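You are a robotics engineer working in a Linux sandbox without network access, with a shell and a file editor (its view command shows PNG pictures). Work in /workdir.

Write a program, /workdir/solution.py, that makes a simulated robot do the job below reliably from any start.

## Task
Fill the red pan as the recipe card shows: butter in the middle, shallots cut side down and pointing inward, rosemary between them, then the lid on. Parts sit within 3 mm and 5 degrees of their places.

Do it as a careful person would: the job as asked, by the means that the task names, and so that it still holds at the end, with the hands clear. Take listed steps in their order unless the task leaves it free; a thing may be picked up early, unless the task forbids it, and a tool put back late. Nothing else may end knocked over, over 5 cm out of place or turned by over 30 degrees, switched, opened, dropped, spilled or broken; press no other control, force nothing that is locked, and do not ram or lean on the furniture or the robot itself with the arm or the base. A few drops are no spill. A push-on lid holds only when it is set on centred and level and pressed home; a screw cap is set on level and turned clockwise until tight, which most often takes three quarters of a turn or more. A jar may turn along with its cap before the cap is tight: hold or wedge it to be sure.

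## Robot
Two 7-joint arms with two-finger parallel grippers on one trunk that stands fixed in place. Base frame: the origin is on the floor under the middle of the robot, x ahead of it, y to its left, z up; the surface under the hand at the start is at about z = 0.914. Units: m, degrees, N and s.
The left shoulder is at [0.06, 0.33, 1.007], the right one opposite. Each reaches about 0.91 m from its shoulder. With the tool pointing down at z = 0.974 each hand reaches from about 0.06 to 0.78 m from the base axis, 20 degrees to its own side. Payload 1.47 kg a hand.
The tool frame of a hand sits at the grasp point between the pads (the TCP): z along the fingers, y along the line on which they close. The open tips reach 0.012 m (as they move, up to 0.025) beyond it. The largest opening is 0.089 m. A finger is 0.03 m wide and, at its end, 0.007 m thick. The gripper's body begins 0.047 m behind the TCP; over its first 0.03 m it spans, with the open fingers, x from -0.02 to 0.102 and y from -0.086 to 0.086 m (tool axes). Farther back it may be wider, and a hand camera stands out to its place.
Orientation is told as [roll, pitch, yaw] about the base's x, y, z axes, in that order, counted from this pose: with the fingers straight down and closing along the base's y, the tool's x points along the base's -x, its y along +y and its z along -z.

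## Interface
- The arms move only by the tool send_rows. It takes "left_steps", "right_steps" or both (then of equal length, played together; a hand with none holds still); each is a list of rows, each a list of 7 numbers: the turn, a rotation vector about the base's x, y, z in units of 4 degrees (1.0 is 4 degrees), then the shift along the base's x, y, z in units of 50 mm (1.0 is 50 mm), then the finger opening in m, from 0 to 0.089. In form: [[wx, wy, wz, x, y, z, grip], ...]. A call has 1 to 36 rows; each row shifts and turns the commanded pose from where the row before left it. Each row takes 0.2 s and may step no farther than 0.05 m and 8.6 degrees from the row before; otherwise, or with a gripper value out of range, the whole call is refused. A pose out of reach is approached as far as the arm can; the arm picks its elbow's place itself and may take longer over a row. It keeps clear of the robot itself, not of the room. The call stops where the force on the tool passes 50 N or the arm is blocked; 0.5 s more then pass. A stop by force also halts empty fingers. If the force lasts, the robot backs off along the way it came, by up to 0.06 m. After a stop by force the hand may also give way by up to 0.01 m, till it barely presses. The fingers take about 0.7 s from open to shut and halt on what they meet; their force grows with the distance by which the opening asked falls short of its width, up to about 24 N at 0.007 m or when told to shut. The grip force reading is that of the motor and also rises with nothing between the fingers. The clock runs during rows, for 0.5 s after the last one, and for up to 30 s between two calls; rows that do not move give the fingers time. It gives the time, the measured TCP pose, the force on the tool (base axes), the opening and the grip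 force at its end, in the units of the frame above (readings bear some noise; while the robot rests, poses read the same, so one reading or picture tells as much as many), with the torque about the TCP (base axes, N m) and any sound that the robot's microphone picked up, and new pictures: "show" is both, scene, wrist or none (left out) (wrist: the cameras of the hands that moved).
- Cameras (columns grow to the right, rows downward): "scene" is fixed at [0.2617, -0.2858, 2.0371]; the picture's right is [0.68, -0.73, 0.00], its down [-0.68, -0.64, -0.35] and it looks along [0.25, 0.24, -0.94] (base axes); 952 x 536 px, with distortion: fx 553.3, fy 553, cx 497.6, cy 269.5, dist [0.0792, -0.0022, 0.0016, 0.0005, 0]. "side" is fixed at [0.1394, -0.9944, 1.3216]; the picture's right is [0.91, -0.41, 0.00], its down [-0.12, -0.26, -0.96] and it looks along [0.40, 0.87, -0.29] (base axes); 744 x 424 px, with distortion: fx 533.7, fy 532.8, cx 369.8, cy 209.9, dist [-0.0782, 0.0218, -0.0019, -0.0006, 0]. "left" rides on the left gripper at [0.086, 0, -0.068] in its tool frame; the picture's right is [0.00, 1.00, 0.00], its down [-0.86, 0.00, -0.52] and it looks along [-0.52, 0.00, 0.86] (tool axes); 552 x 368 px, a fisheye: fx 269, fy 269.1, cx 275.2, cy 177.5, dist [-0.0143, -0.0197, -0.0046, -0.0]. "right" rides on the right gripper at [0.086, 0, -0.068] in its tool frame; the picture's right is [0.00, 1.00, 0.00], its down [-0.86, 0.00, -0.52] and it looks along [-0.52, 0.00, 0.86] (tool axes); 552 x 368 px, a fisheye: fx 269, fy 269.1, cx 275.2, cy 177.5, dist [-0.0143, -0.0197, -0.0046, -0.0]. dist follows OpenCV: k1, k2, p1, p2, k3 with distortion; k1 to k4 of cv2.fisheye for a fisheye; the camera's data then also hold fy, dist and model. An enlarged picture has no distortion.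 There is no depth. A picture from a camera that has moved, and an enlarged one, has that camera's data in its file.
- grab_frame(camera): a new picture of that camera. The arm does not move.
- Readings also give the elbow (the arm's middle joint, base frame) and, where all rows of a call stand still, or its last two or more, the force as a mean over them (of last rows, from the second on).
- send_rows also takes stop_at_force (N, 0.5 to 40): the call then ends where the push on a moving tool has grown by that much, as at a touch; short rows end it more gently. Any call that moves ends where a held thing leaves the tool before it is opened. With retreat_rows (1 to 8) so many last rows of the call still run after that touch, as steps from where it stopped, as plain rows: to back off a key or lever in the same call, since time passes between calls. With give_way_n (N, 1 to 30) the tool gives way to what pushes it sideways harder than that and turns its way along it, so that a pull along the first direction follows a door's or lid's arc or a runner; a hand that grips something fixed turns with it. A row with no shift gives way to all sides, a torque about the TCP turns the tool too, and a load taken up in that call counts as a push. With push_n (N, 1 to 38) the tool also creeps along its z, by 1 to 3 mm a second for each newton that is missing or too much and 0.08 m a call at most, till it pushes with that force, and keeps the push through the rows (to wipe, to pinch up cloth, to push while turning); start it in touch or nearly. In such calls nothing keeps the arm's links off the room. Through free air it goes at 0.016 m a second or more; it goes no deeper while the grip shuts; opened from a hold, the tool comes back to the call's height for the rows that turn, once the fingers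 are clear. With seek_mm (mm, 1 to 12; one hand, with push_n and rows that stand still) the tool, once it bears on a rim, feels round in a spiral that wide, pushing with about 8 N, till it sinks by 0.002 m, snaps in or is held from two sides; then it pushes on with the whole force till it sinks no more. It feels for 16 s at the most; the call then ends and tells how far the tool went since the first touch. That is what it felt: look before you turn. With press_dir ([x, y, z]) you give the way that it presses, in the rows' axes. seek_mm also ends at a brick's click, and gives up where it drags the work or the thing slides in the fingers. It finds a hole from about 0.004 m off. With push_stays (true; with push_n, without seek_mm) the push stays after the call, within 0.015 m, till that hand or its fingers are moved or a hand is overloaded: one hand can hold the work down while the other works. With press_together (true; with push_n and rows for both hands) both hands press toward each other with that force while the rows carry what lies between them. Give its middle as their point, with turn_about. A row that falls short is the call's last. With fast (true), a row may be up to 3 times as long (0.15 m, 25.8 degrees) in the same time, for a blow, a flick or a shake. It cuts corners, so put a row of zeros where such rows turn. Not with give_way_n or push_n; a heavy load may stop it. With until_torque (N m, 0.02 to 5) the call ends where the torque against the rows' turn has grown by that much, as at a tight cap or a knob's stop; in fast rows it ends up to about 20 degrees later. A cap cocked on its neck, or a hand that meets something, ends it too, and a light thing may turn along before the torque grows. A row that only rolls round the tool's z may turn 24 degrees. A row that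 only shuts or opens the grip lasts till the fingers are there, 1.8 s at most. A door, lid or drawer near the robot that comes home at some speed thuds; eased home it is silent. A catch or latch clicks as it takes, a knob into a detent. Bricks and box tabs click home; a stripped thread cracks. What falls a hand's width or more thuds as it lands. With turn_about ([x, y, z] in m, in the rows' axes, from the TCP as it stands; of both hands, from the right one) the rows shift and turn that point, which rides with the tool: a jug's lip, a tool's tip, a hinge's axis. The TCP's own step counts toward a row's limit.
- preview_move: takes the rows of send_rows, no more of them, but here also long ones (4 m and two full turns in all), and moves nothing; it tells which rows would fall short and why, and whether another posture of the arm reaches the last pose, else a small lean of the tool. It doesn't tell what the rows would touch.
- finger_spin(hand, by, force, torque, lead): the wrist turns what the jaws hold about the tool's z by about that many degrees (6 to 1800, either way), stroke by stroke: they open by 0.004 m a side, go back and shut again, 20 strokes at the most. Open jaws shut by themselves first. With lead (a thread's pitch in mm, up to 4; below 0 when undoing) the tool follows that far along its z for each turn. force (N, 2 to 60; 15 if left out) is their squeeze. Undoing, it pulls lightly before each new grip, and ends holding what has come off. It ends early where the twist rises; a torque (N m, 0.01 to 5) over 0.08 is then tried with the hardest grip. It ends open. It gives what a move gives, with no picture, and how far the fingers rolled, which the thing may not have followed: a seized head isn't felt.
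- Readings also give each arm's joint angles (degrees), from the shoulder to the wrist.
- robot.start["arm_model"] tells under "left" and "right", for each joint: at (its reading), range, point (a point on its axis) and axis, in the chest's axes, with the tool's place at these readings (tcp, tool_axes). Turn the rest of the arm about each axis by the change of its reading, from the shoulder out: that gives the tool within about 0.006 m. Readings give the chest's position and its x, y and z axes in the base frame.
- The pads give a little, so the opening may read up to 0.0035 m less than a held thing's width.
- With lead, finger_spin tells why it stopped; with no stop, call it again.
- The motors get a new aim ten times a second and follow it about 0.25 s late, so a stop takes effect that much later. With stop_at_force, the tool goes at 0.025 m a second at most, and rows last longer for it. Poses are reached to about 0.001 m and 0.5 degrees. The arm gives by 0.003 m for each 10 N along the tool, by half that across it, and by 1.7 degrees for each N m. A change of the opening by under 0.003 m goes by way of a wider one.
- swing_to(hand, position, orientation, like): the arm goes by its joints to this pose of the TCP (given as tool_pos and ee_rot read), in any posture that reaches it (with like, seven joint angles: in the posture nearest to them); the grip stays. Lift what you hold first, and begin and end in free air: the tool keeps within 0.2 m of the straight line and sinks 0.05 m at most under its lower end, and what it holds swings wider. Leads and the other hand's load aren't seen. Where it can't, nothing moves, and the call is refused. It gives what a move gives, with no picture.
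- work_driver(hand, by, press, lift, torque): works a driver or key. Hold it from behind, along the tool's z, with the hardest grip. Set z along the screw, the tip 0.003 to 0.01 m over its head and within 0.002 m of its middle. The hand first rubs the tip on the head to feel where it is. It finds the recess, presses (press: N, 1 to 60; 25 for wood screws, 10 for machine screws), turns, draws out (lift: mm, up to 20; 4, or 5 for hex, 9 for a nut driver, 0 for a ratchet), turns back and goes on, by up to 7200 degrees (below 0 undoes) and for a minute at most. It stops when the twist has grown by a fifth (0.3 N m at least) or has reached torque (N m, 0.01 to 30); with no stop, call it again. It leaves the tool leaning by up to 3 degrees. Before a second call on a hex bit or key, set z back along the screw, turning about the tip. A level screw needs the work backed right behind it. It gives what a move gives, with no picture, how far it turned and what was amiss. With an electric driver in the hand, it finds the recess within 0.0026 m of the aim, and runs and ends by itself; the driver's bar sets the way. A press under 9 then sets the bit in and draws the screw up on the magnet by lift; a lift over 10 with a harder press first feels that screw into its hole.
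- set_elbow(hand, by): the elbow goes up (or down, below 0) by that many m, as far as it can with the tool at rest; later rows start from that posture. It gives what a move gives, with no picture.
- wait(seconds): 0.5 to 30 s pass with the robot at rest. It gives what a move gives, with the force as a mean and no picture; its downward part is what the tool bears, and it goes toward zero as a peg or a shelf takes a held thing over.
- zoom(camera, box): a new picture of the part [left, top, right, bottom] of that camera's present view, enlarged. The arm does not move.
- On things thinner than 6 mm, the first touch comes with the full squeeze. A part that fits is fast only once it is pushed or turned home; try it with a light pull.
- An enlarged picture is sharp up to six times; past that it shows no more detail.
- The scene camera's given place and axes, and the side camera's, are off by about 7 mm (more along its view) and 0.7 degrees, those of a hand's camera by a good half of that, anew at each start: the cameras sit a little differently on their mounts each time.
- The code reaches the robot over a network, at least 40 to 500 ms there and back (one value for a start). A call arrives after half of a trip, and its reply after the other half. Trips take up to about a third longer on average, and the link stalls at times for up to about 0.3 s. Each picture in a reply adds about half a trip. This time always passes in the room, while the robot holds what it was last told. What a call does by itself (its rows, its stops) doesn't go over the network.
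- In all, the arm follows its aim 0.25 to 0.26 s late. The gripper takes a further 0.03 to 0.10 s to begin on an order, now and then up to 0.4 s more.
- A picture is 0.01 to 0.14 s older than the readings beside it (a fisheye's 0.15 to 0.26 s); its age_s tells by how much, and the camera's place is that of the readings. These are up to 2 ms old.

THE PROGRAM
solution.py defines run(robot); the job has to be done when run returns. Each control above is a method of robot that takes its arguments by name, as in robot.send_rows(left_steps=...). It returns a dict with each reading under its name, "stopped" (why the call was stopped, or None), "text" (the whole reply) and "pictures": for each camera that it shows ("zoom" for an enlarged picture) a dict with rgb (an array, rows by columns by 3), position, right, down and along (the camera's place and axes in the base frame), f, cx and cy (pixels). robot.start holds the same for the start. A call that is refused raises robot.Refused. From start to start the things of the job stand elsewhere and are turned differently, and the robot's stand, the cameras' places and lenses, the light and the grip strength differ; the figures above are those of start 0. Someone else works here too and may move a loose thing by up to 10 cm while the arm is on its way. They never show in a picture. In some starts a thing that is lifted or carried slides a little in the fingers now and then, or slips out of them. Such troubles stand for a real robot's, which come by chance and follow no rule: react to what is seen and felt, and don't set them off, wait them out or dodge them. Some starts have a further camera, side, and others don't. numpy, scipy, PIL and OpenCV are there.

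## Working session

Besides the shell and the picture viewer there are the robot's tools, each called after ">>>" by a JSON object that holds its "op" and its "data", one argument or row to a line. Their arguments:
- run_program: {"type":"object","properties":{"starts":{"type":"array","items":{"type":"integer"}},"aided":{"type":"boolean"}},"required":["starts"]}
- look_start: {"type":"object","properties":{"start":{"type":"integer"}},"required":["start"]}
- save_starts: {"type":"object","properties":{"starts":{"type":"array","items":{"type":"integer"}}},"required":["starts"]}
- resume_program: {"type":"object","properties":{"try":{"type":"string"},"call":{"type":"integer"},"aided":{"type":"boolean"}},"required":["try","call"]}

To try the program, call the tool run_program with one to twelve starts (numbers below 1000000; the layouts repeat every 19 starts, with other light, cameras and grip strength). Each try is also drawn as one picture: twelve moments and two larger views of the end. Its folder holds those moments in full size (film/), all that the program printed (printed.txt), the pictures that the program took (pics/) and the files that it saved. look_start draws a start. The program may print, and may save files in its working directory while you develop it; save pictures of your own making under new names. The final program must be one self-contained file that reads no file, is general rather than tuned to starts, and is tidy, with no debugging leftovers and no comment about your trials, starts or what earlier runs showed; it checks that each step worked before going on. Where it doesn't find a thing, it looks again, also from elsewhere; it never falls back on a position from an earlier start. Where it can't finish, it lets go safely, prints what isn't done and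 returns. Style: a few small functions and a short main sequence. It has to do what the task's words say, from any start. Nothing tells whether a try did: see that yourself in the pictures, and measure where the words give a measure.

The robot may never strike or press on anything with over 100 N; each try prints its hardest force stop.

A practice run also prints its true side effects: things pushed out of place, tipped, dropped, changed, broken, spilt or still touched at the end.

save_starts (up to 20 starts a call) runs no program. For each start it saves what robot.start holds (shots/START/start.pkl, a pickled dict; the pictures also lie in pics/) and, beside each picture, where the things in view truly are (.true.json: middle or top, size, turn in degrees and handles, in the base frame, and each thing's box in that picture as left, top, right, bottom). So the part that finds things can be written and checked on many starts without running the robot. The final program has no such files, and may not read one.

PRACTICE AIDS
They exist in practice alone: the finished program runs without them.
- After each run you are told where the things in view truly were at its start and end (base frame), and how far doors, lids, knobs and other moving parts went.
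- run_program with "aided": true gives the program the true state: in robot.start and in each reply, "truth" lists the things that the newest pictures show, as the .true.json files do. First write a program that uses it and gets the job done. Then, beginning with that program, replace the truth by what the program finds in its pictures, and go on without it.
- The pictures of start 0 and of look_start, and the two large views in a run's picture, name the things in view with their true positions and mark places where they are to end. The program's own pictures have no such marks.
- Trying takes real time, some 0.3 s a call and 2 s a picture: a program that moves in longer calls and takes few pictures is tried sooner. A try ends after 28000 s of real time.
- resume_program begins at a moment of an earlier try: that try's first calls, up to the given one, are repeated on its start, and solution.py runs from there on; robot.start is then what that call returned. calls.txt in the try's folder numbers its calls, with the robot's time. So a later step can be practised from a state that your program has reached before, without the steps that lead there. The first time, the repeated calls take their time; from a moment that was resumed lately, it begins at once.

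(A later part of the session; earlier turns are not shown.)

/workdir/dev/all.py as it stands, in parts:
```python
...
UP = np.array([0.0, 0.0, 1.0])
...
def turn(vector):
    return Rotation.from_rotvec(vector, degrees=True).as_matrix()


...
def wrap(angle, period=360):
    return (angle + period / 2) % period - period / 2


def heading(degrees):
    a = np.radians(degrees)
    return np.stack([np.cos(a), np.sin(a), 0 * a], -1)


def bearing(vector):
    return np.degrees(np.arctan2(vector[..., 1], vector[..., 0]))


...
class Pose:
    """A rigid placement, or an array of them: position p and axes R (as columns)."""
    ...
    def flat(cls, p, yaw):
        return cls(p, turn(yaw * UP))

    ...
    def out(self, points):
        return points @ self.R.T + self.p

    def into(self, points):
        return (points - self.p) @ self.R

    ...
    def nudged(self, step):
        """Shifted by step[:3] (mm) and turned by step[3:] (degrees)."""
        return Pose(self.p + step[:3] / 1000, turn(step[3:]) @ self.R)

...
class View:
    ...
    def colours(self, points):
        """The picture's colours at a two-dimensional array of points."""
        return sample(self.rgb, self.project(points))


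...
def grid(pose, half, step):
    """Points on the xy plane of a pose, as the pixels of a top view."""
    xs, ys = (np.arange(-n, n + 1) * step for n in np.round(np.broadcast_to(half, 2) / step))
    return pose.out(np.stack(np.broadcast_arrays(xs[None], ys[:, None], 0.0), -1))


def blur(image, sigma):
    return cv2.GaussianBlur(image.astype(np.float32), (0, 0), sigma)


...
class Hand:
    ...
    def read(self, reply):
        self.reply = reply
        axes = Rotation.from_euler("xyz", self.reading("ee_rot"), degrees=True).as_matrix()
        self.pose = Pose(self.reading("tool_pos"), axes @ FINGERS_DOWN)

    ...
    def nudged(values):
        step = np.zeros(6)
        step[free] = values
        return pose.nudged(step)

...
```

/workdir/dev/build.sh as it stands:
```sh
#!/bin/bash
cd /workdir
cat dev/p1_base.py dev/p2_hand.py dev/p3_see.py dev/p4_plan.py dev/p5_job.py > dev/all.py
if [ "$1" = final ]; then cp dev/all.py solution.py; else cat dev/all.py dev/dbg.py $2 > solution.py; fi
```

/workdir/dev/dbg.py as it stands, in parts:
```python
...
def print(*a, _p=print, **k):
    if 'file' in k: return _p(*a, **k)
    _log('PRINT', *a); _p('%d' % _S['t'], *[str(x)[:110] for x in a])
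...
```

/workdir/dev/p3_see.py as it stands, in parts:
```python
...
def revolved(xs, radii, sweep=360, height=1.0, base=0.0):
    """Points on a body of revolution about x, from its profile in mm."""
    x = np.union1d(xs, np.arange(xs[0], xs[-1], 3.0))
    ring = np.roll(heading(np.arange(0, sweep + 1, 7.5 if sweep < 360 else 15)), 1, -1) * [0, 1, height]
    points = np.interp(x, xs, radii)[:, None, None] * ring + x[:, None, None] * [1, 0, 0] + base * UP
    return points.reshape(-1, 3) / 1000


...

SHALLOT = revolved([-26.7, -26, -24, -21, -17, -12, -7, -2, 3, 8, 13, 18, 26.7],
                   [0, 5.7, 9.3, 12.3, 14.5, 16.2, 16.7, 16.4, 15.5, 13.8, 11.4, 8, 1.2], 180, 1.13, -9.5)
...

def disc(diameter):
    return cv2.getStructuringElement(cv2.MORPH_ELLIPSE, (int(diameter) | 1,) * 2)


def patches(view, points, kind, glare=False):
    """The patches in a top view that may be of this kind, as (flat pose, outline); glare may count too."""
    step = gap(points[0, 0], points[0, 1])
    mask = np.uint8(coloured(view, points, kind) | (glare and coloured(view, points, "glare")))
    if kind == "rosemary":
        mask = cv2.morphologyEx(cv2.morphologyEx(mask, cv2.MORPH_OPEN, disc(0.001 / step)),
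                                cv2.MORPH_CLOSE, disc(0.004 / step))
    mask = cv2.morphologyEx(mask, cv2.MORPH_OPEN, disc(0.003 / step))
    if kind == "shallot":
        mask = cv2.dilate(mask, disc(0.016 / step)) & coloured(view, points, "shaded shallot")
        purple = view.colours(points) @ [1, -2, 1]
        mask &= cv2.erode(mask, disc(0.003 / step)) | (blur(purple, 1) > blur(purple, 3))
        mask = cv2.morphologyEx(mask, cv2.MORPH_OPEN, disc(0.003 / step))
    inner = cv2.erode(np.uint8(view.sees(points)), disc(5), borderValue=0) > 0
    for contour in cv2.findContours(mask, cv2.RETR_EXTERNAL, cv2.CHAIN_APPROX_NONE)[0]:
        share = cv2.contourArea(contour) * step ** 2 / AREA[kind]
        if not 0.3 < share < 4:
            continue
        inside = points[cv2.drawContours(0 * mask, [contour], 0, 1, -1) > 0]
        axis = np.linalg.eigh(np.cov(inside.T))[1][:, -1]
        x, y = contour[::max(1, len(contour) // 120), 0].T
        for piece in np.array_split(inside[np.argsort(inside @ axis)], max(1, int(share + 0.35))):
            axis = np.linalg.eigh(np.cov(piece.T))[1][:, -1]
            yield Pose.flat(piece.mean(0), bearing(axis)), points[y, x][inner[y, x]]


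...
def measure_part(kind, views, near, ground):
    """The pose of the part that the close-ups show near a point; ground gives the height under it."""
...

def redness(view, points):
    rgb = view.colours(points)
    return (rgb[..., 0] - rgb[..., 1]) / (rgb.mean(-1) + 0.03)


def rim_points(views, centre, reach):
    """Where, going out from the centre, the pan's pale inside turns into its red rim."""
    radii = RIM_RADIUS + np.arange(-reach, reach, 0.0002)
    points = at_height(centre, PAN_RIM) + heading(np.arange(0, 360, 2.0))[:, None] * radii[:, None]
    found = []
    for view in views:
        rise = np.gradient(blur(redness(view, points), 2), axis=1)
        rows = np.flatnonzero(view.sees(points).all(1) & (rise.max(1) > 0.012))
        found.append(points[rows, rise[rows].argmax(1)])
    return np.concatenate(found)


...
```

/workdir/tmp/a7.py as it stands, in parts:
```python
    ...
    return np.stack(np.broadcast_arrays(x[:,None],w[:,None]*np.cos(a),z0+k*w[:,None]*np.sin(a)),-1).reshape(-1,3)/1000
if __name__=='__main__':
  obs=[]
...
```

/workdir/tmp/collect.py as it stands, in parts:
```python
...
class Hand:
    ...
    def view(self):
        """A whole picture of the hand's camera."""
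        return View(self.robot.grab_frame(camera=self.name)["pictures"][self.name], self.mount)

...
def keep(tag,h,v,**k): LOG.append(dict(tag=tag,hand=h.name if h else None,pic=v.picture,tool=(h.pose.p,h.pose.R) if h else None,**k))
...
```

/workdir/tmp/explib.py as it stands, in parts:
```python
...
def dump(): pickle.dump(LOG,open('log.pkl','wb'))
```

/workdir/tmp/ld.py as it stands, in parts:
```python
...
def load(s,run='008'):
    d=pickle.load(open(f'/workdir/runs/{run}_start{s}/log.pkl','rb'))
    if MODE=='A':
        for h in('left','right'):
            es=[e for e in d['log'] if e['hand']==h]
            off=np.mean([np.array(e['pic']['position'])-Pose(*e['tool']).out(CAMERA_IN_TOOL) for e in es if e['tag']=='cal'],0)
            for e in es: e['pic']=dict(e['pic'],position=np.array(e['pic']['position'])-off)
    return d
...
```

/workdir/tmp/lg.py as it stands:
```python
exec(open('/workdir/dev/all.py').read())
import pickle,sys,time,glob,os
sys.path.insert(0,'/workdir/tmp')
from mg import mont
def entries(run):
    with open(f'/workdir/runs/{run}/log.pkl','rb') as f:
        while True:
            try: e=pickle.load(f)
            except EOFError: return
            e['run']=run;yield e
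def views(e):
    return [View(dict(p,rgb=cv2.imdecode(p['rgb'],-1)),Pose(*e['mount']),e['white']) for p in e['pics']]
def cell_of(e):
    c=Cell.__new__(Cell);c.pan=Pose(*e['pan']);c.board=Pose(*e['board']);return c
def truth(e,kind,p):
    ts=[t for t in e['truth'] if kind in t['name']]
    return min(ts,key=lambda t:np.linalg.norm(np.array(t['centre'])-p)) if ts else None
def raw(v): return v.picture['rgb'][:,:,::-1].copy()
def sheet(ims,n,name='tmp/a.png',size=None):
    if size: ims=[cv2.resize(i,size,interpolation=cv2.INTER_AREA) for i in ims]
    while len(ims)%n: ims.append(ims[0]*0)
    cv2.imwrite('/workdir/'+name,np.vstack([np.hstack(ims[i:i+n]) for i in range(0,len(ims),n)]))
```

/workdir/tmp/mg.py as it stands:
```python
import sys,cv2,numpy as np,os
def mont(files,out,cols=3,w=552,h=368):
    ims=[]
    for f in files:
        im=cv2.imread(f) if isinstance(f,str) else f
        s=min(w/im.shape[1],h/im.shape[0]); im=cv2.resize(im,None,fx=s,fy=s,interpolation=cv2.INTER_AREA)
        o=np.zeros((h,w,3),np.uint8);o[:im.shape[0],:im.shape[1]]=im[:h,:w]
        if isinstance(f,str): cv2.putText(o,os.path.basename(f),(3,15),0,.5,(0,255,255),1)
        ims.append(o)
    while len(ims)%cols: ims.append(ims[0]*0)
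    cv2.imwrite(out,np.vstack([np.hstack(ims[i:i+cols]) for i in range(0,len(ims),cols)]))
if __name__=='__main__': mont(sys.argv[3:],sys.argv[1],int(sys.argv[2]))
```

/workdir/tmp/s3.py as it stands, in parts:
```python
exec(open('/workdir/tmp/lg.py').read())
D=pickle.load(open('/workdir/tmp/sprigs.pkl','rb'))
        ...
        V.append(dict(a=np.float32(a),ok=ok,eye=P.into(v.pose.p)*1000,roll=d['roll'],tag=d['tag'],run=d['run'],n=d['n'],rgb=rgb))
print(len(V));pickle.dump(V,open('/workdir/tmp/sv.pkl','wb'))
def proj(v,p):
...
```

View /workdir/tmp/a.png

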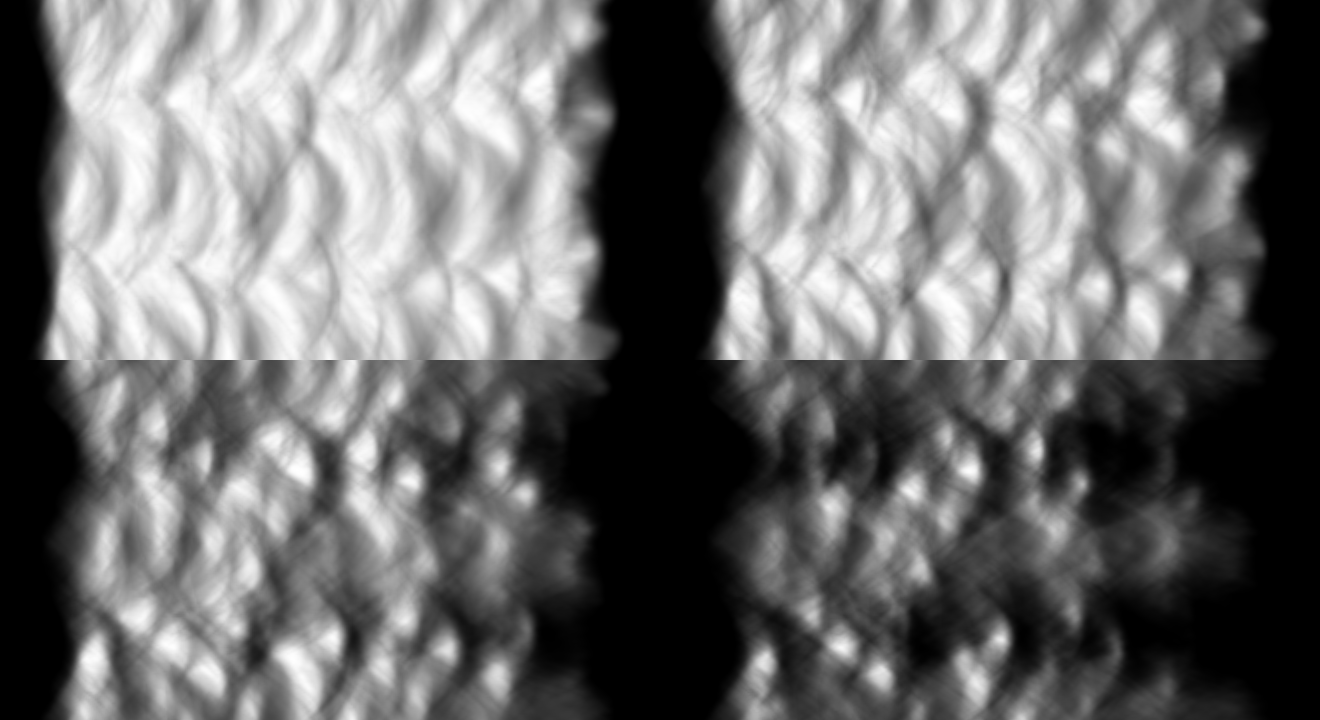

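```bash
cd /workdir; export OMP_NUM_THREADS=1; cat > tmp/s4.py <<'E'
exec(open('/workdir/tmp/lg.py').read())
V=pickle.load(open('/workdir/tmp/sv.pkl','rb'));n=len(V);rng=np.random.default_rng(0)
A=np.array([v['a'] for v in V]);OK=np.array([v['ok'] for v in V]);H,Wd=A.shape[1:]
RR=np.array([turn([v['roll'],0,0]) for v in V]);EYE=np.array([v['eye'] for v in V]);OFF=np.zeros((n,3))
W,T=1.35,.28
ss=np.linspace(.04,.96,12);prof=lambda s:np.sin(np.pi*s**.9)**.9
def proj(p,idx=slice(None)):
    q=np.einsum('vij,...j->v...i',RR[idx],p);sh=(-1,)+(1,)*(p.ndim-1)+(3,);e=EYE[idx].reshape(sh);o=OFF[idx].reshape(sh)
    s=(e+(q-e)*(-e[...,2:])/(q[...,2:]-e[...,2:]))[...,:2]
    s=s+o[...,:2]+np.stack([-s[...,1],s[...,0]],-1)*o[...,2:]/57.3
    return s*5+[210,60]
def geom(L,idx=slice(None)):
    xb,xt,y,z=np.moveaxis(L,-1,0);B=np.stack([xb,0*y,0*y],-1);Tp=np.stack([xt,y,z],-1);lat=np.cross(Tp-B,UP);lat/=np.linalg.norm(lat,axis=-1,keepdims=True)
    b,t,l=proj(B,idx),proj(Tp,idx),proj(B+lat,idx);d=t-b;ln=np.linalg.norm(d,axis=-1,keepdims=True);u=np.stack([-d[...,1],d[...,0]],-1)/ln
    h=np.hypot(W*((l-b)*u).sum(-1,keepdims=True),T*5);return b,d,u*h,(ln*h)[...,0]
def draw(L,idx=slice(None)):
    b,d,u,_=geom(L,idx);s=np.array([0,.15,.3,.45,.6,.8,1]);p=prof(s);s=np.r_[s,s[-2:0:-1]];p=np.r_[p,-p[-2:0:-1]]
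    P=np.int32(np.round((b[...,None,:]+d[...,None,:]*s[:,None]+u[...,None,:]*p[:,None])*16));return P
def render(L,idx=slice(None)):
    P=draw(L,idx);out=np.zeros((len(P),H,Wd),np.uint8);st=np.int32(proj(np.array([[-36.,0,0],[27,0,0]]),idx)*16)
    for v in range(len(P)):
        for p in P[v]: cv2.fillConvexPoly(out[v],p,1,8,4)
        cv2.line(out[v],tuple(st[v,0].tolist()),tuple(st[v,1].tolist()),1,8,8,4)
    return out
def score(C,G):
    b,d,u,ar=geom(C);tt=np.array([-.7,0,.7])
    P=b[:,:,None,None]+d[:,:,None,None]*ss[:,None,None]+u[:,:,None,None]*(prof(ss)[:,None]*tt)[...,None]
    P=np.float32(P.reshape(n,len(C),-1,2));w=np.repeat(prof(ss),3)/18
    g=np.array([cv2.remap(G[v],P[v,...,0],P[v,...,1],cv2.INTER_LINEAR) for v in range(n)])
    return ((g@w)*ar).sum(0)/n
def gain(L): return np.float32((2*A-1)*OK*(1-render(L))) if len(L) else np.float32((2*A-1)*OK)
def valid(C):
    ln=np.sqrt((C[:,1]-C[:,0])**2+C[:,2]**2+C[:,3]**2);return (ln>7)&(ln<14.5)&(C[:,0]>-27.5)&(np.hypot(C[:,2],C[:,3])<9.5)
def polish(c,G,sig=(1.2,.6,.3,.15)):
    for s in sig:
        C=np.r_[c[None],c+rng.normal(size=(90,4))*s];C=C[valid(C)];sc=score(C,G);c=C[sc.argmax()]
    return c,sc.max()
def rand(m):
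    xb=rng.uniform(-27,28,m);el=np.radians(rng.uniform(22,50,m));f=rng.uniform(0,6.283,m);ln=rng.uniform(8,13,m)
    return np.c_[xb,xb+ln*np.cos(el),ln*np.sin(el)*np.sin(f),ln*np.sin(el)*np.cos(f)]
def align(L):
    for v in range(n):
        i=slice(v,v+1);best=(-1e9,);o=OFF[v].copy();a=np.float32((2*A[v]-1)*OK[v])
        for dy in(-.6,-.3,0,.3,.6):
            OFF[v]=o+[0,0,dy];m=np.float32(render(L,i)[0])[8:-8,8:-8];sc=cv2.matchTemplate(a,m,cv2.TM_CCORR);_,mx,_,(x,y)=cv2.minMaxLoc(sc)
            if mx>best[0]: best=(mx,OFF[v]+[(x-8)/5,(y-8)/5,0])
        OFF[v]=best[1]
    OFF[:]-=OFF.mean(0)
def err(L): return (abs(render(L)-A)*OK).sum()/n
if __name__=='__main__':
    L=np.zeros((0,4));t0=time.time()
    if os.path.exists('/workdir/tmp/leaves.pkl'): L,OFF[:]=pickle.load(open('/workdir/tmp/leaves.pkl','rb'))
    for it in range(int(sys.argv[1])):
        for _ in range(40 if not len(L) else 14):
            G=gain(L);C=rand(1500);C=C[valid(C)];sc=score(C,G)
            c,s=max((polish(c,G) for c in C[np.argsort(-sc)[:2]]),key=lambda x:x[1])
            if s>5: L=np.r_[L,c[None]]
        align(L);keep=[]
        for i in rng.permutation(len(L)):
            L[i],s=polish(L[i],gain(np.delete(L,i,0)),(.8,.4,.15));keep.append((i,s))
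        sc=np.array([s for i,s in sorted(keep)]);L=L[(sc>5)&(sc>np.sort(sc)[3])]
        print(it,len(L),'err %.0f'%err(L),np.round(np.percentile(sc,[5,25,50,75])),np.round(OFF.std(0),2),'%.0fs'%(time.time()-t0),flush=True)
        pickle.dump((L,OFF),open('/workdir/tmp/leaves.pkl','wb'))
    R=render(L);sheet([np.uint8(np.dstack([A[v]*OK[v],A[v]*OK[v],R[v]])*255) for v in range(0,n,3)],4)
    L=L[L[:,0].argsort()];print(np.round(np.c_[L[:,0],np.degrees(np.arctan2(L[:,2],L[:,3]))%360,np.degrees(np.arctan2(np.hypot(L[:,2],L[:,3]),L[:,1]-L[:,0])),np.sqrt((L[:,1]-L[:,0])**2+L[:,2]**2+L[:,3]**2)],1).tolist())
E
rm -f tmp/leaves.pkl; timeout 570 python3 tmp/s4.py 9
```

```text
0 36 err 3856 [ 35.  57.  87. 121.] [0.31 0.43 0.33] 45s
1 46 err 3352 [24. 42. 67. 96.] [0.31 0.42 0.32] 71s
2 56 err 3054 [18. 27. 45. 64.] [0.31 0.43 0.33] 97s
3 65 err 2881 [ 7. 17. 35. 59.] [0.32 0.46 0.32] 123s
4 63 err 2944 [12. 21. 38. 65.] [0.31 0.49 0.35] 146s
5 64 err 2814 [ 9. 20. 35. 70.] [0.32 0.52 0.35] 167s
6 64 err 2837 [10. 19. 36. 70.] [0.32 0.51 0.38] 190s
7 64 err 2803 [10. 22. 36. 68.] [0.32 0.53 0.39] 211s
8 63 err 2790 [14. 23. 39. 70.] [0.34 0.56 0.41] 231s
[[-26.2, 356.4, 36.4, 11.9], [-26.2, 212.6, 33.8, 13.5], [-25.1, 90.2, 32.6, 11.6], [-24.7, 297.7, 40.1, 11.7], [-24.5, 162.9, 38.7, 11.4], [-22.1, 31.5, 40.6, 10.2], [-21.3, 126.9, 34.7, 12.5], [-21.1, 248.7, 39.9, 12.4], [-21.1, 202.0, 31.1, 12.6], [-20.3, 333.8, 27.9, 11.3], [-17.7, 70.5, 44.5, 10.0], [-17.6, 279.8, 38.9, 12.9], [-16.7, 151.3, 48.7, 12.6], [-16.3, 16.0, 34.5, 10.9], [-16.3, 110.8, 32.6, 12.2], [-14.8, 231.5, 36.5, 12.5], [-13.8, 306.9, 37.0, 12.3], [-13.8, 179.2, 40.0, 13.3], [-12.3, 261.6, 35.0, 11.5], [-12.1, 136.3, 37.1, 14.5], [-10.9, 45.9, 30.9, 10.2], [-9.6, 215.6, 42.6, 12.6], [-8.6, 287.6, 27.3, 14.1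], [-8.5, 344.2, 40.6, 9.2], [-7.2, 84.3, 40.5, 11.4], [-7.1, 161.3, 41.4, 12.9], [-5.1, 32.8, 32.1, 11.3], [-4.9, 242.4, 35.1, 10.7], [-4.5, 117.1, 42.7, 13.3], [-2.5, 325.3, 43.0, 10.9], [-2.2, 64.8, 36.0, 12.4], [-1.7, 146.1, 31.4, 13.9], [-0.6, 272.5, 44.2, 11.2], [0.5, 224.6, 30.7, 13.1], [1.3, 6.5, 40.4, 12.1], [2.2, 95.7, 41.6, 11.7], [3.2, 300.5, 34.2, 10.6], [3.7, 172.9, 41.3, 13.4], [5.2, 254.1, 38.1, 11.6], [5.4, 41.4, 40.6, 11.5], [5.9, 129.0, 39.8, 11.7], [7.6, 202.8, 41.3, 11.9], [7.8, 82.8, 29.0, 12.0], [8.0, 341.1, 38.8, 9.3], [9.4, 156.1, 33.3, 11.4], [9.4, 281.5, 35.0, 11.2], [11.2, 235.3, 28.7, 12.5], [11.9, 26.5, 28.6, 10.0], [12.7, 111.2, 31.3, 12.9], [12.9, 263.0, 23.2, 14.0], [13.1, 184.4, 35.1, 13.5], [14.1, 313.0, 30.9, 10.6], [15.5, 139.4, 33.3, 12.4], [16.1, 57.4, 35.8, 10.4], [17.3, 215.1, 24.9, 14.1], [18.1, 258.2, 19.6, 12.4], [19.3, 92.6, 28.3, 10.8], [19.7, 168.6, 27.2, 13.3], [22.1, 241.5, 25.1, 11.9], [22.5, 126.4, 20.4, 12.5], [22.6, 294.7, 28.1, 9.2], [22.7, 37.4, 22.3, 11.4], [26.9, 325.8, 16.8, 7.8]]
```

View /workdir/tmp/a.png

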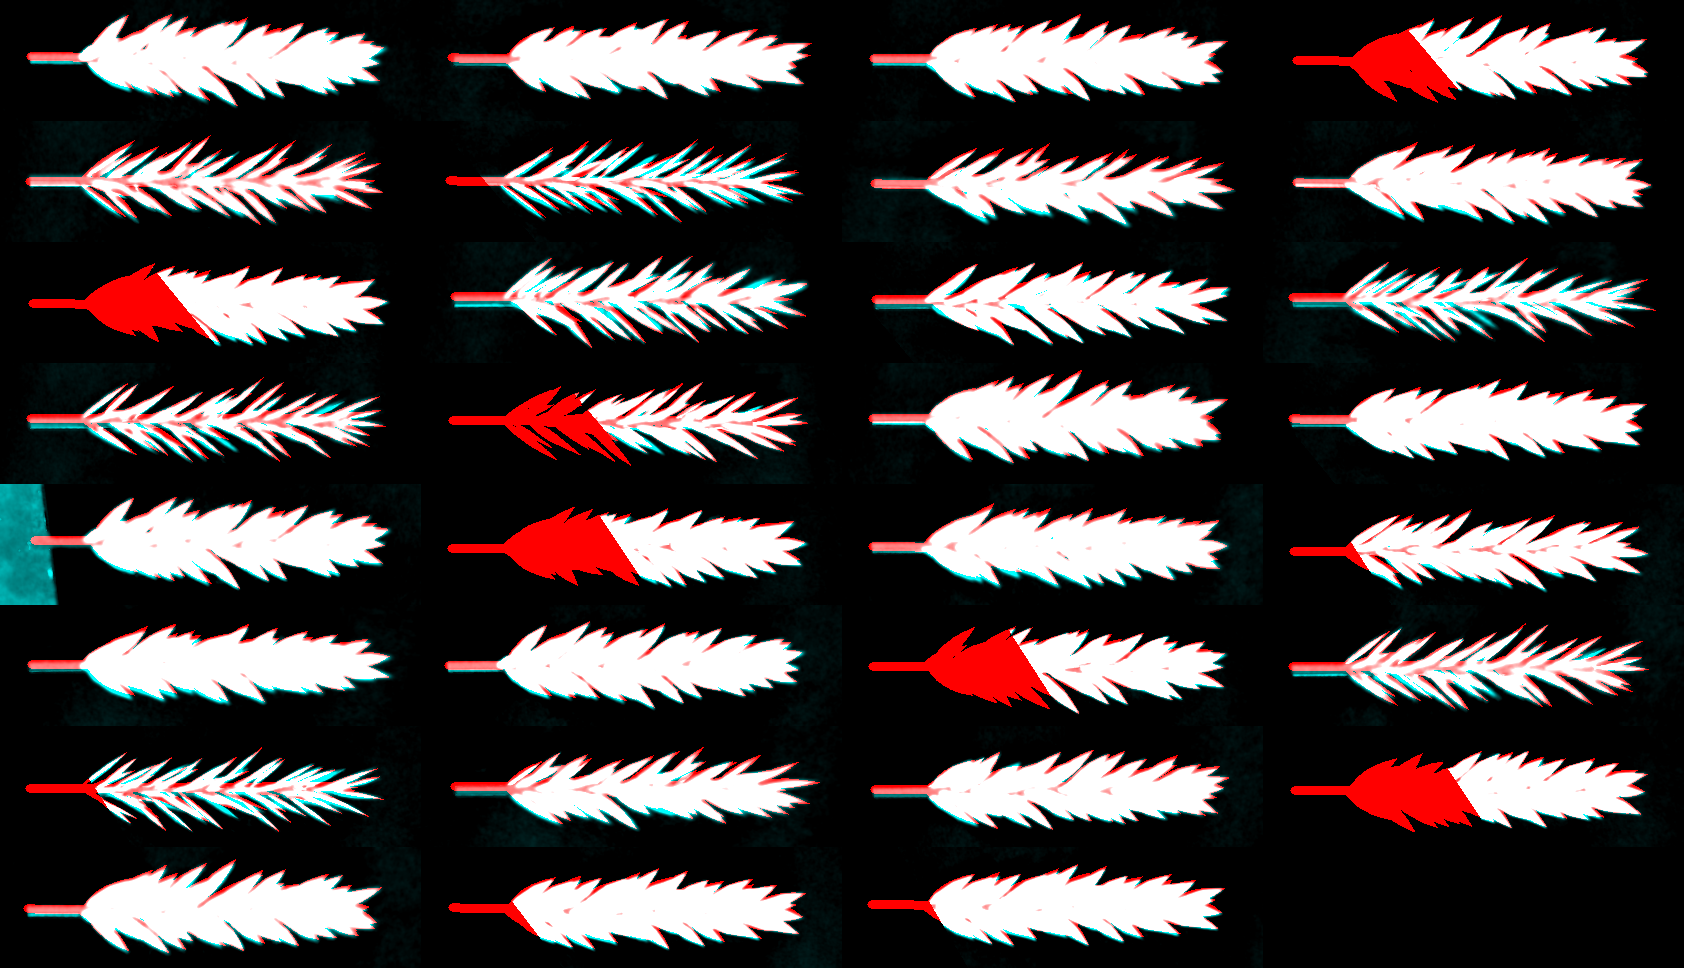

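```bash
cd /workdir; export OMP_NUM_THREADS=1; cat > tmp/s5.py <<'E'
src=open('/workdir/tmp/s4.py').read().split("if __name__")[0];exec(src)
N=int(sys.argv[2]) if len(sys.argv)>2 else 66
def mk(i,el,ln,g,df=0,dx=0):
    xb=g[0]+g[1]*i+dx;f=np.radians(g[2]-137.508*i+df);el=np.radians(el)
    return np.stack(np.broadcast_arrays(xb,xb+ln*np.cos(el),ln*np.sin(el)*np.sin(f),ln*np.sin(el)*np.cos(f)),-1)
I=np.arange(N);g=np.array([-26.3,.785,0.]);EL=np.interp(I,[0,45,N],[38,37,20]);LN=np.full(N,11.8);DF=np.zeros(N)
for it in range(int(sys.argv[1])):
    S=[]
    for i in rng.permutation(N):
        G=gain(np.delete(mk(I,EL,LN,g,DF),i,0))
        for s in ((5,1.2),(2,.5)) if it<3 else ((2,.5),(.8,.25)):
            el=np.r_[EL[i],np.clip(EL[i]+rng.normal(size=70)*s[0],12,55)];ln=np.r_[LN[i],np.clip(LN[i]+rng.normal(size=70)*s[1],7,15)]
            sc=score(mk(i,el,ln,g,DF[i]),G);k=sc.argmax();EL[i],LN[i]=el[k],ln[k]
        d=np.arange(-20,21,2.);dd=np.arange(-1.5,1.6,.25);S.append((i,sc.max(),d[score(mk(i,EL[i],LN[i],g,d),G).argmax()],dd[score(mk(i,EL[i],LN[i],g,0,dd),G).argmax()]))
    L=mk(I,EL,LN,g,DF);align(L)
    for k,st in ((0,.15),(1,.003),(2,1.5)):
        es=[err(mk(I,EL,LN,g+np.eye(3)[k]*st*m,DF)) for m in(-1,0,1)];g[k]+=st*(np.argmin(es)-1)
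    print(it,'err %.0f'%err(mk(I,EL,LN,g,DF)),g,np.round(OFF.std(0),2),flush=True)
L=mk(I,EL,LN,g,DF);pickle.dump((L,OFF,g,EL,LN),open('/workdir/tmp/leaves2.pkl','wb'))
print(np.int32(np.round(EL)).tolist());print(np.round(LN,1).tolist());S=np.array(sorted(S));print(np.int32(S[:,1]).tolist());print(S[:,2].tolist());print(S[:,3].tolist())
R=render(L);sheet([np.uint8(np.dstack([A[v]*OK[v],A[v]*OK[v],R[v]])*255) for v in range(0,n,3)],4)
E
timeout 570 python3 tmp/s5.py 10
```

```text
0 err 3016 [-26.3     0.785   0.   ] [0.32 0.43 0.28]
1 err 2937 [-26.3     0.785   0.   ] [0.32 0.44 0.31]
2 err 2915 [-26.3     0.785   0.   ] [0.31 0.42 0.3 ]
3 err 2927 [-26.3     0.785   0.   ] [0.32 0.43 0.35]
4 err 2916 [-26.3     0.785   0.   ] [0.33 0.41 0.35]
5 err 2927 [-26.3     0.785   0.   ] [0.33 0.44 0.35]
6 err 2935 [-26.3     0.785   0.   ] [0.33 0.43 0.36]
7 err 2936 [-26.3     0.785   0.   ] [0.33 0.41 0.39]
8 err 2937 [-26.3     0.785   0.   ] [0.33 0.43 0.37]
9 err 2924 [-26.3     0.785   0.   ] [0.32 0.43 0.34]
[39, 34, 34, 45, 43, 43, 38, 35, 32, 36, 42, 38, 47, 39, 33, 37, 40, 42, 27, 38, 40, 38, 44, 36, 31, 42, 31, 33, 42, 40, 36, 39, 42, 33, 39, 34, 40, 35, 39, 38, 37, 38, 36, 39, 31, 34, 33, 27, 26, 28, 29, 35, 32, 28, 34, 21, 24, 26, 21, 25, 21, 22, 18, 13, 22, 12]
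[11.5, 11.9, 11.0, 11.7, 10.1, 10.9, 12.5, 12.0, 11.8, 11.4, 10.7, 12.9, 11.9, 10.7, 13.1, 10.6, 12.4, 12.1, 12.2, 10.8, 12.9, 10.6, 11.4, 12.3, 13.5, 12.5, 11.7, 10.9, 12.5, 11.9, 10.4, 12.7, 11.7, 12.6, 12.9, 11.2, 11.9, 11.3, 13.4, 12.6, 11.3, 11.6, 10.7, 11.7, 11.7, 11.9, 10.7, 12.2, 12.7, 13.2, 12.5, 12.6, 12.2, 11.4, 12.0, 11.1, 13.3, 11.9, 12.5, 12.8, 13.5, 12.6, 12.4, 11.9, 7.0, 7.0]
[31, 52, 109, 91, 15, 26, 78, 58, 15, 18, 41, 97, 39, 14, 33, 96, 67, 16, 23, 35, 97, 16, 44, 57, 65, 29, 18, 22, 116, 23, 14, 82, 96, 32, 27, 47, 82, 52, 31, 52, 82, 70, 16, 30, 62, 93, 25, 17, 46, 68, 33, 22, 24, 52, 45, 7, 35, 61, 37, 27, 46, 49, 53, 78, 0, 0]
[-4.0, -8.0, 0.0, -4.0, -2.0, 0.0, 0.0, 2.0, 0.0, 2.0, 2.0, -2.0, 0.0, 4.0, -4.0, 2.0, -2.0, 0.0, -2.0, 0.0, 0.0, -6.0, -2.0, 0.0, -6.0, 0.0, 8.0, -6.0, 2.0, -2.0, 2.0, 0.0, -2.0, 2.0, 2.0, 0.0, 2.0, -4.0, 0.0, 2.0, 0.0, 2.0, -2.0, 0.0, 6.0, -2.0, 0.0, 4.0, -6.0, 4.0, -4.0, -2.0, 4.0, 0.0, 4.0, 0.0, -2.0, 6.0, -2.0, 2.0, 2.0, -2.0, 6.0, 0.0, 20.0, -20.0]
[0.0, 0.0, 0.0, 0.0, 0.0, 0.0, -0.25, 0.0, 0.0, 0.0, 0.0, 0.0, 0.0, 0.0, -1.0, 0.0, 0.0, 0.0, 0.0, 0.0, 0.0, 0.0, 0.0, 0.0, 0.0, 0.0, 0.0, 0.0, 0.0, 0.0, 0.0, 0.0, 0.0, 0.0, 0.0, 0.0, 0.0, 0.0, 0.0, 0.0, 0.0, 0.0, 0.0, 0.0, 0.0, 0.0, 0.0, 0.0, 0.0, 0.0, 0.0, 0.0, 0.0, 0.0, 0.0, 0.0, 0.0, 0.0, 0.0, 0.0, 0.0, 0.0, 0.0, 0.0, -1.25, -0.75]
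```

```bash
cd /workdir; export OMP_NUM_THREADS=1; cat > tmp/s6.py <<'E'
exec(open('/workdir/tmp/lg.py').read())
D=pickle.load(open('/workdir/tmp/sprigs.pkl','rb'));_,_,g,EL,LN=pickle.load(open('/workdir/tmp/leaves2.pkl','rb'))
mode=sys.argv[1];HP=float(sys.argv[2])
def needles():
    n=np.arange(64);el=np.interp(n,[0,40,63],[39,37,19]);ln=np.full(64,12.);droop=0
    if 'E' in mode: el=np.round(EL[:64])
    if 'L' in mode: ln=LN[:64]
    if 'D' in mode: droop=.7
    out=[]
    for i in n:
        d=turn([137.508*i,0,0])@turn([0,-el[i],0])[:,0]*ln[i]-droop*UP;side=heading(bearing(d)+90)
        out.append([s*d+w*side*1.35+[-26.3+.785*i,0,h] for s,w,h in ((0,0,0),(.3,1,0),(.3,-1,0),(.6,.9,0),(.6,-.9,0),(.45,0,.3),(.45,0,-.3),(1,0,0))])
    return np.array(out)/1000
N=needles();S=.00025
def fine(im): return blur(im,1)-(blur(im,HP) if HP else 0)
def drawn(eye,roll):
    p=N@turn([roll,0,0]).T;s=(eye+(p-eye)*eye[2]/(eye[2]-p[...,2:]))[...,:2]
    m=np.zeros((81,321),np.uint8)
    for leaf in np.int32(np.round((s/S+[160,40])*8)): cv2.fillConvexPoly(m,cv2.convexHull(leaf),1,8,3)
    return fine(m)
def green(v,pts):
    rgb=v.colours(pts);return fine(np.clip((rgb[...,1]-rgb[...,0])/(rgb.mean(-1)+.03),-1,.3))
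rng=np.random.default_rng(0);out=[]
for d in D:
    if d['tag']!='look': continue
    t=d['T'];P=Pose.flat(t['centre'],t['yaw']).nudged(np.r_[rng.normal(size=2),0,0,0,rng.normal()]);vs=views(d)[2:];t0=time.time()
    yaws=np.arange(-3,3.1,.75);ims=[[green(v,grid(Pose.flat(P.p,P.yaw+y),(.045,.014),S)) for y in yaws] for v in vs]
    sc=[]
    for roll in range(0,360,45):
        T=[drawn(P.into(v.pose.p),roll) for v in vs]
        M=np.array([[cv2.matchTemplate(im,T[k],cv2.TM_CCOEFF_NORMED) for im in ims[k]] for k in(0,1)])
        j=M.max((2,3)).sum(0).argmax();sh=[(np.array(np.unravel_index(m.argmax(),m.shape))[::-1]-[20,16])*S for m in M[:,j]]
        Q=Pose.flat(P.p,P.yaw+yaws[j]);sc.append((M[:,j].max((1,2)).mean(),Q.out(np.append(np.mean(sh,0),0)),Q.yaw,np.linalg.norm(sh[0]-sh[1])))
    s=np.array([x[0] for x in sc]);k=s.argmax();roll=wrap(45*k);ok=abs(roll)==t['tilt'] and (d['roll'] is None or wrap(roll-d['roll'])==0)
    e=Pose.flat(t['centre'],t['yaw']).into(sc[k][1])*1000
    if d['flat']: out.append((ok,s[k],s[k]-np.sort(s)[-2],e[0],e[1],wrap(sc[k][2]-t['yaw']),sc[k][3]*1000))
    if not ok or s[k]-np.sort(s)[-2]<.04: print(d['run'],d['n'],t['tilt'],d['roll'],roll,np.round(s,2),'%.1f'%(sc[k][3]*1000))
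o=np.array(out);print(mode,HP,len(o),o[:,0].sum(),'%.1fs'%(time.time()-t0));print(np.round(np.percentile(o[:,1:],[0,5,50,95,100],axis=0),2))
E
(python3 tmp/s6.py F 5 > tmp/o1.txt & python3 tmp/s6.py EL 5 > tmp/o2.txt; wait); tail -25 tmp/o1.txt; tail -20 tmp/o2.txt; (python3 tmp/s6.py ED 5 > tmp/o1.txt & python3 tmp/s6.py FD 5 > tmp/o2.txt; wait); tail -12 tmp/o1.txt; tail -12 tmp/o2.txt
```

```text
011_start46 482 9 None 0.0 [0.31 0.26 0.22 0.25 0.28 0.28 0.17 0.28] 1.5
011_start46 511 0 0 0.0 [0.52 0.36 0.33 0.38 0.35 0.49 0.3  0.33] 0.5
011_start46 537 0 0 0.0 [0.51 0.35 0.33 0.4  0.34 0.48 0.29 0.32] 0.2
011_start46 579 0 0 0.0 [0.52 0.32 0.37 0.46 0.29 0.48 0.38 0.35] 0.3
011_start46 585 0 0 0.0 [0.5  0.34 0.32 0.39 0.33 0.46 0.3  0.32] 0.2
011_start48 353 0 0 0.0 [0.52 0.33 0.37 0.47 0.33 0.49 0.37 0.37] 0.6
011_start48 385 0 0 0.0 [0.53 0.35 0.33 0.4  0.32 0.5  0.31 0.33] 0.2
011_start48 427 0 0 0.0 [0.52 0.33 0.37 0.47 0.34 0.5  0.37 0.38] 0.4
011_start48 433 0 0 0.0 [0.52 0.36 0.34 0.4  0.34 0.49 0.3  0.33] 0.4
011_start49 373 0 0 0.0 [0.52 0.34 0.38 0.47 0.34 0.49 0.39 0.37] 0.4
011_start49 486 135 None 135.0 [0.2  0.2  0.36 0.41 0.18 0.22 0.4  0.31] 0.5
011_start49 583 0 0 0.0 [0.52 0.35 0.38 0.45 0.33 0.49 0.38 0.37] 0.5
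012_start23 46 0 0 0.0 [0.52 0.38 0.35 0.43 0.37 0.5  0.36 0.34] 0.4
012_start32 73 180 180 -180.0 [0.39 0.56 0.39 0.42 0.58 0.36 0.38 0.51] 0.2
013_start32 42 180 180 -180.0 [0.29 0.32 0.26 0.27 0.45 0.25 0.21 0.42] 0.4
013_start32 73 180 -180.0 -180.0 [0.39 0.56 0.39 0.42 0.56 0.38 0.38 0.51] 0.4
013_start32 353 180 -180.0 -180.0 [0.38 0.56 0.41 0.42 0.57 0.38 0.38 0.51] 0.0
013_start35 279 180 -180.0 -180.0 [0.39 0.56 0.38 0.43 0.57 0.35 0.38 0.52] 0.2
013_start35 308 180 -180.0 -180.0 [0.38 0.56 0.38 0.41 0.57 0.36 0.37 0.5 ] 0.8
F 5.0 107 104.0 0.7s
[[ 0.41  0.   -1.47 -0.95 -1.04  0.  ]
 [ 0.46  0.02 -1.09 -0.67 -0.71  0.08]
 [ 0.53  0.05 -0.24 -0.07 -0.03  0.35]
 [ 0.57  0.08  0.37  0.71  0.54  0.79]
 [ 0.58  0.13  0.56  0.9   1.    1.12]]
011_start39 485 7 None 0.0 [0.52 0.22 0.21 0.23 0.28 0.2  0.2  0.19] 1.1
011_start40 443 18 None 0.0 [0.23 0.14 0.15 0.17 0.21 0.2  0.14 0.18] 4.1
011_start44 517 16 None 0.0 [0.26 0.19 0.14 0.19 0.22 0.24 0.16 0.19] 1.6
011_start45 551 25 None -135.0 [0.15 0.14 0.16 0.15 0.18 0.21 0.15 0.17] 4.3
011_start46 482 9 None 0.0 [0.38 0.22 0.2  0.24 0.22 0.24 0.16 0.2 ] 0.6
EL 5.0 107 107.0 0.6s
[[ 0.58  0.27 -1.12 -0.95 -1.27  0.  ]
 [ 0.66  0.33 -0.75 -0.58 -0.92  0.  ]
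 [ 0.77  0.43 -0.14  0.06 -0.29  0.35]
 [ 0.83  0.5   0.53  0.68  0.47  0.79]
 [ 0.84  0.53  0.63  0.89  0.76  1.03]]
011_start39 485 7 None 0.0 [0.51 0.22 0.22 0.22 0.28 0.21 0.2  0.2 ] 0.8
011_start40 443 18 None 0.0 [0.24 0.15 0.16 0.17 0.2  0.19 0.14 0.19] 4.1
011_start44 517 16 None 0.0 [0.27 0.18 0.15 0.21 0.23 0.26 0.17 0.19] 2.0
011_start45 551 25 None -135.0 [0.17 0.16 0.16 0.17 0.16 0.23 0.16 0.17] 4.0
011_start46 482 9 None 0.0 [0.37 0.21 0.22 0.24 0.24 0.22 0.15 0.19] 2.6
ED 5.0 107 107.0 0.7s
[[ 0.56  0.25 -1.11 -1.2  -1.27  0.  ]
 [ 0.63  0.28 -0.85 -0.76 -0.88  0.25]
 [ 0.73  0.39 -0.12  0.05 -0.23  0.5 ]
 [ 0.79  0.47  0.42  0.77  0.5   0.9 ]
 [ 0.81  0.49  0.56  0.99  0.99  1.03]]
013_start32 73 180 -180.0 -180.0 [0.4  0.53 0.39 0.41 0.55 0.37 0.37 0.51] 0.5
013_start32 319 135 135.0 -90.0 [0.38 0.29 0.3  0.42 0.29 0.33 0.43 0.36] 0.2
013_start32 353 180 -180.0 -180.0 [0.4  0.54 0.4  0.41 0.56 0.38 0.36 0.52] 0.5
013_start35 243 135 135.0 135.0 [0.39 0.29 0.3  0.43 0.28 0.32 0.43 0.36] 0.8
013_start35 279 180 -180.0 -180.0 [0.39 0.54 0.38 0.43 0.57 0.36 0.37 0.52] 0.2
013_start35 308 180 -180.0 -180.0 [0.39 0.54 0.38 0.4  0.56 0.37 0.36 0.52] 0.6
FD 5.0 107 103.0 0.6s
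[[ 0.41  0.01 -1.47 -1.2  -0.86  0.  ]
 [ 0.44  0.01 -1.06 -0.85 -0.69  0.25]
 [ 0.52  0.05 -0.23 -0.06 -0.02  0.5 ]
 [ 0.56  0.08  0.3   0.79  0.49  0.97]
 [ 0.58  0.11  0.77  1.03  1.    1.12]]
```

```bash
cd /workdir; export OMP_NUM_THREADS=1; python3 - <<'E'
import pickle,numpy as np
_,_,g,EL,LN=pickle.load(open('tmp/leaves2.pkl','rb'));print(np.int32(np.round(EL[:64])).tolist())
p='dev/p3_see.py';s=open(p).read()
s=s.replace('''SHALLOT = revolved(''','''def needle(number, angle):
    """Points on one of the flat needles that spiral round a sprig's stem, from its angle to the stem."""
    tip = turn([137.508 * number, 0, 0]) @ turn([0, -angle, 0]) @ [12, 0, 0] - 0.7 * UP
    shares = [(0, 0, 0), (0.3, 1.35, 0), (0.3, -1.35, 0), (0.6, 1.2, 0), (0.6, -1.2, 0),
              (0.45, 0, 0.3), (0.45, 0, -0.3), (1, 0, 0)]
    return (shares @ np.array([tip, heading(bearing(tip) + 90), UP]) + [0.785 * number - 26.3, 0, 0]) / 1000


NEEDLES = np.array([needle(*pair) for pair in enumerate([
    39, 34, 34, 45, 43, 43, 38, 35, 32, 36, 42, 38, 47, 39, 33, 37, 40, 42, 27, 38, 40, 38,
    44, 36, 31, 42, 31, 33, 42, 40, 36, 39, 42, 33, 39, 34, 40, 35, 39, 38, 37, 38, 36, 39,
    31, 34, 33, 27, 26, 28, 29, 35, 32, 28, 34, 21, 24, 26, 21, 25, 21, 22, 18, 13])])
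SHALLOT = revolved(''')
s=s.replace('''    if kind == "rosemary":
        mask = cv2.morphologyEx(cv2.morphologyEx(mask, cv2.MORPH_OPEN, disc(0.001 / step)),
                                cv2.MORPH_CLOSE, disc(0.004 / step))
''','''    if kind == "rosemary":
        mask = cv2.dilate(cv2.morphologyEx(mask, cv2.MORPH_OPEN, disc(0.0008 / step)), disc(0.012 / step))
        mask &= cv2.morphologyEx(blur(greenness(view, points), 1), cv2.MORPH_TOPHAT, disc(0.018 / step)) > 0.13
        mask = cv2.morphologyEx(mask, cv2.MORPH_CLOSE, disc(0.004 / step))
''')
s=s.replace('''def disc(diameter):''','''def redness(view, points):
    rgb = view.colours(points)
    return (rgb[..., 0] - rgb[..., 1]) / (rgb.mean(-1) + 0.03)


def disc(diameter):''')
s=s.replace('''def redness(view, points):
    rgb = view.colours(points)
    return (rgb[..., 0] - rgb[..., 1]) / (rgb.mean(-1) + 0.03)


def rim_points''','''def rim_points''')
s=s.replace('cv2.morphologyEx(blur(greenness(view, points), 1), cv2.MORPH_TOPHAT','cv2.morphologyEx(blur(redness(view, points), 1), cv2.MORPH_BLACKHAT')
open(p,'w').write(s)
E
bash dev/build.sh
cat > tmp/s7.py <<'E'
exec(open('/workdir/tmp/lg.py').read())
D=[d for d in pickle.load(open('/workdir/tmp/sprigs.pkl','rb')) if d['tag']=='look'];R=[]
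for d in D[int(sys.argv[1])::2]:
    t=d['T'];vs=views(d)[2:];c=cell_of(d);t0=time.time()
    try: p=measure_part('rosemary',vs,d['point'],c.ground)
    except Trouble as x: print(d['run'],d['n'],t['tilt'],x);continue
    e=Pose.flat(t['centre'],t['yaw']).into(p.p)*1000;dy=wrap(p.yaw-t['yaw']);R.append((d['flat'],t['tilt']%180==0,*e,dy))
    if np.linalg.norm(e)>1.5 or abs(dy)>1.6 or not d['flat'] or p.tilt>1: print(d['run'],d['n'],np.round(e,1),'yaw %.1f tilt %.0f/%d %.1fs'%(dy,p.tilt,t['tilt'],time.time()-t0))
R=np.array(R)
for m in(0,1):
    x=R[(R[:,0]==1)&(R[:,1]==m),2:];print(m,len(x),np.round(x.mean(0),2),np.round(x.std(0),2))
E
(python3 tmp/s7.py 0 > tmp/o1.txt & python3 tmp/s7.py 1 > tmp/o2.txt; wait); cat tmp/o1.txt tmp/o2.txt
```

```text
[39, 34, 34, 45, 43, 43, 38, 35, 32, 36, 42, 38, 47, 39, 33, 37, 40, 42, 27, 38, 40, 38, 44, 36, 31, 42, 31, 33, 42, 40, 36, 39, 42, 33, 39, 34, 40, 35, 39, 38, 37, 38, 36, 39, 31, 34, 33, 27, 26, 28, 29, 35, 32, 28, 34, 21, 24, 26, 21, 25, 21, 22, 18, 13]
011_start45 551 [0.3 0.1 0.1] yaw -0.4 tilt 22/25 0.9s
011_start46 482 [ 1.  -0.6  0.2] yaw -0.0 tilt 10/9 0.9s
011_start49 406 [-2.4 -1.2  0. ] yaw 2.6 tilt 0/135 0.9s
011_start49 456 [0.2 0.3 0. ] yaw 2.2 tilt 0/135 0.9s
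0 14 [0.13 0.13 0.   0.24] [0.82 0.59 0.   1.08]
1 40 [0.58 0.03 0.   0.03] [0.4  0.38 0.   0.36]
011_start39 485 [-0.8  0.7 -3. ] yaw -1.3 tilt 0/7 1.1s
011_start40 443 [ 0.3 -0.  -0.2] yaw 0.0 tilt 15/18 1.2s
011_start40 538 [-2.3 -0.2  0. ] yaw 1.1 tilt 0/90 1.2s
011_start40 584 [-2.1 -0.6  0. ] yaw 1.0 tilt 0/90 1.1s
011_start40 632 [-2.3 -0.5  0. ] yaw 1.0 tilt 0/90 1.1s
011_start44 517 [ 0.5 -0.4  1.8] yaw -0.4 tilt 11/16 1.0s
011_start49 431 [-2.6 -1.2  0. ] yaw 2.0 tilt 0/135 0.8s
011_start49 486 [-2.  -2.2  0. ] yaw 2.3 tilt 0/135 0.8s
0 16 [-0.72 -0.25  0.    0.28] [1.14 0.71 0.   1.  ]
1 37 [0.58 0.01 0.   0.23] [0.3  0.33 0.   0.4 ]
```

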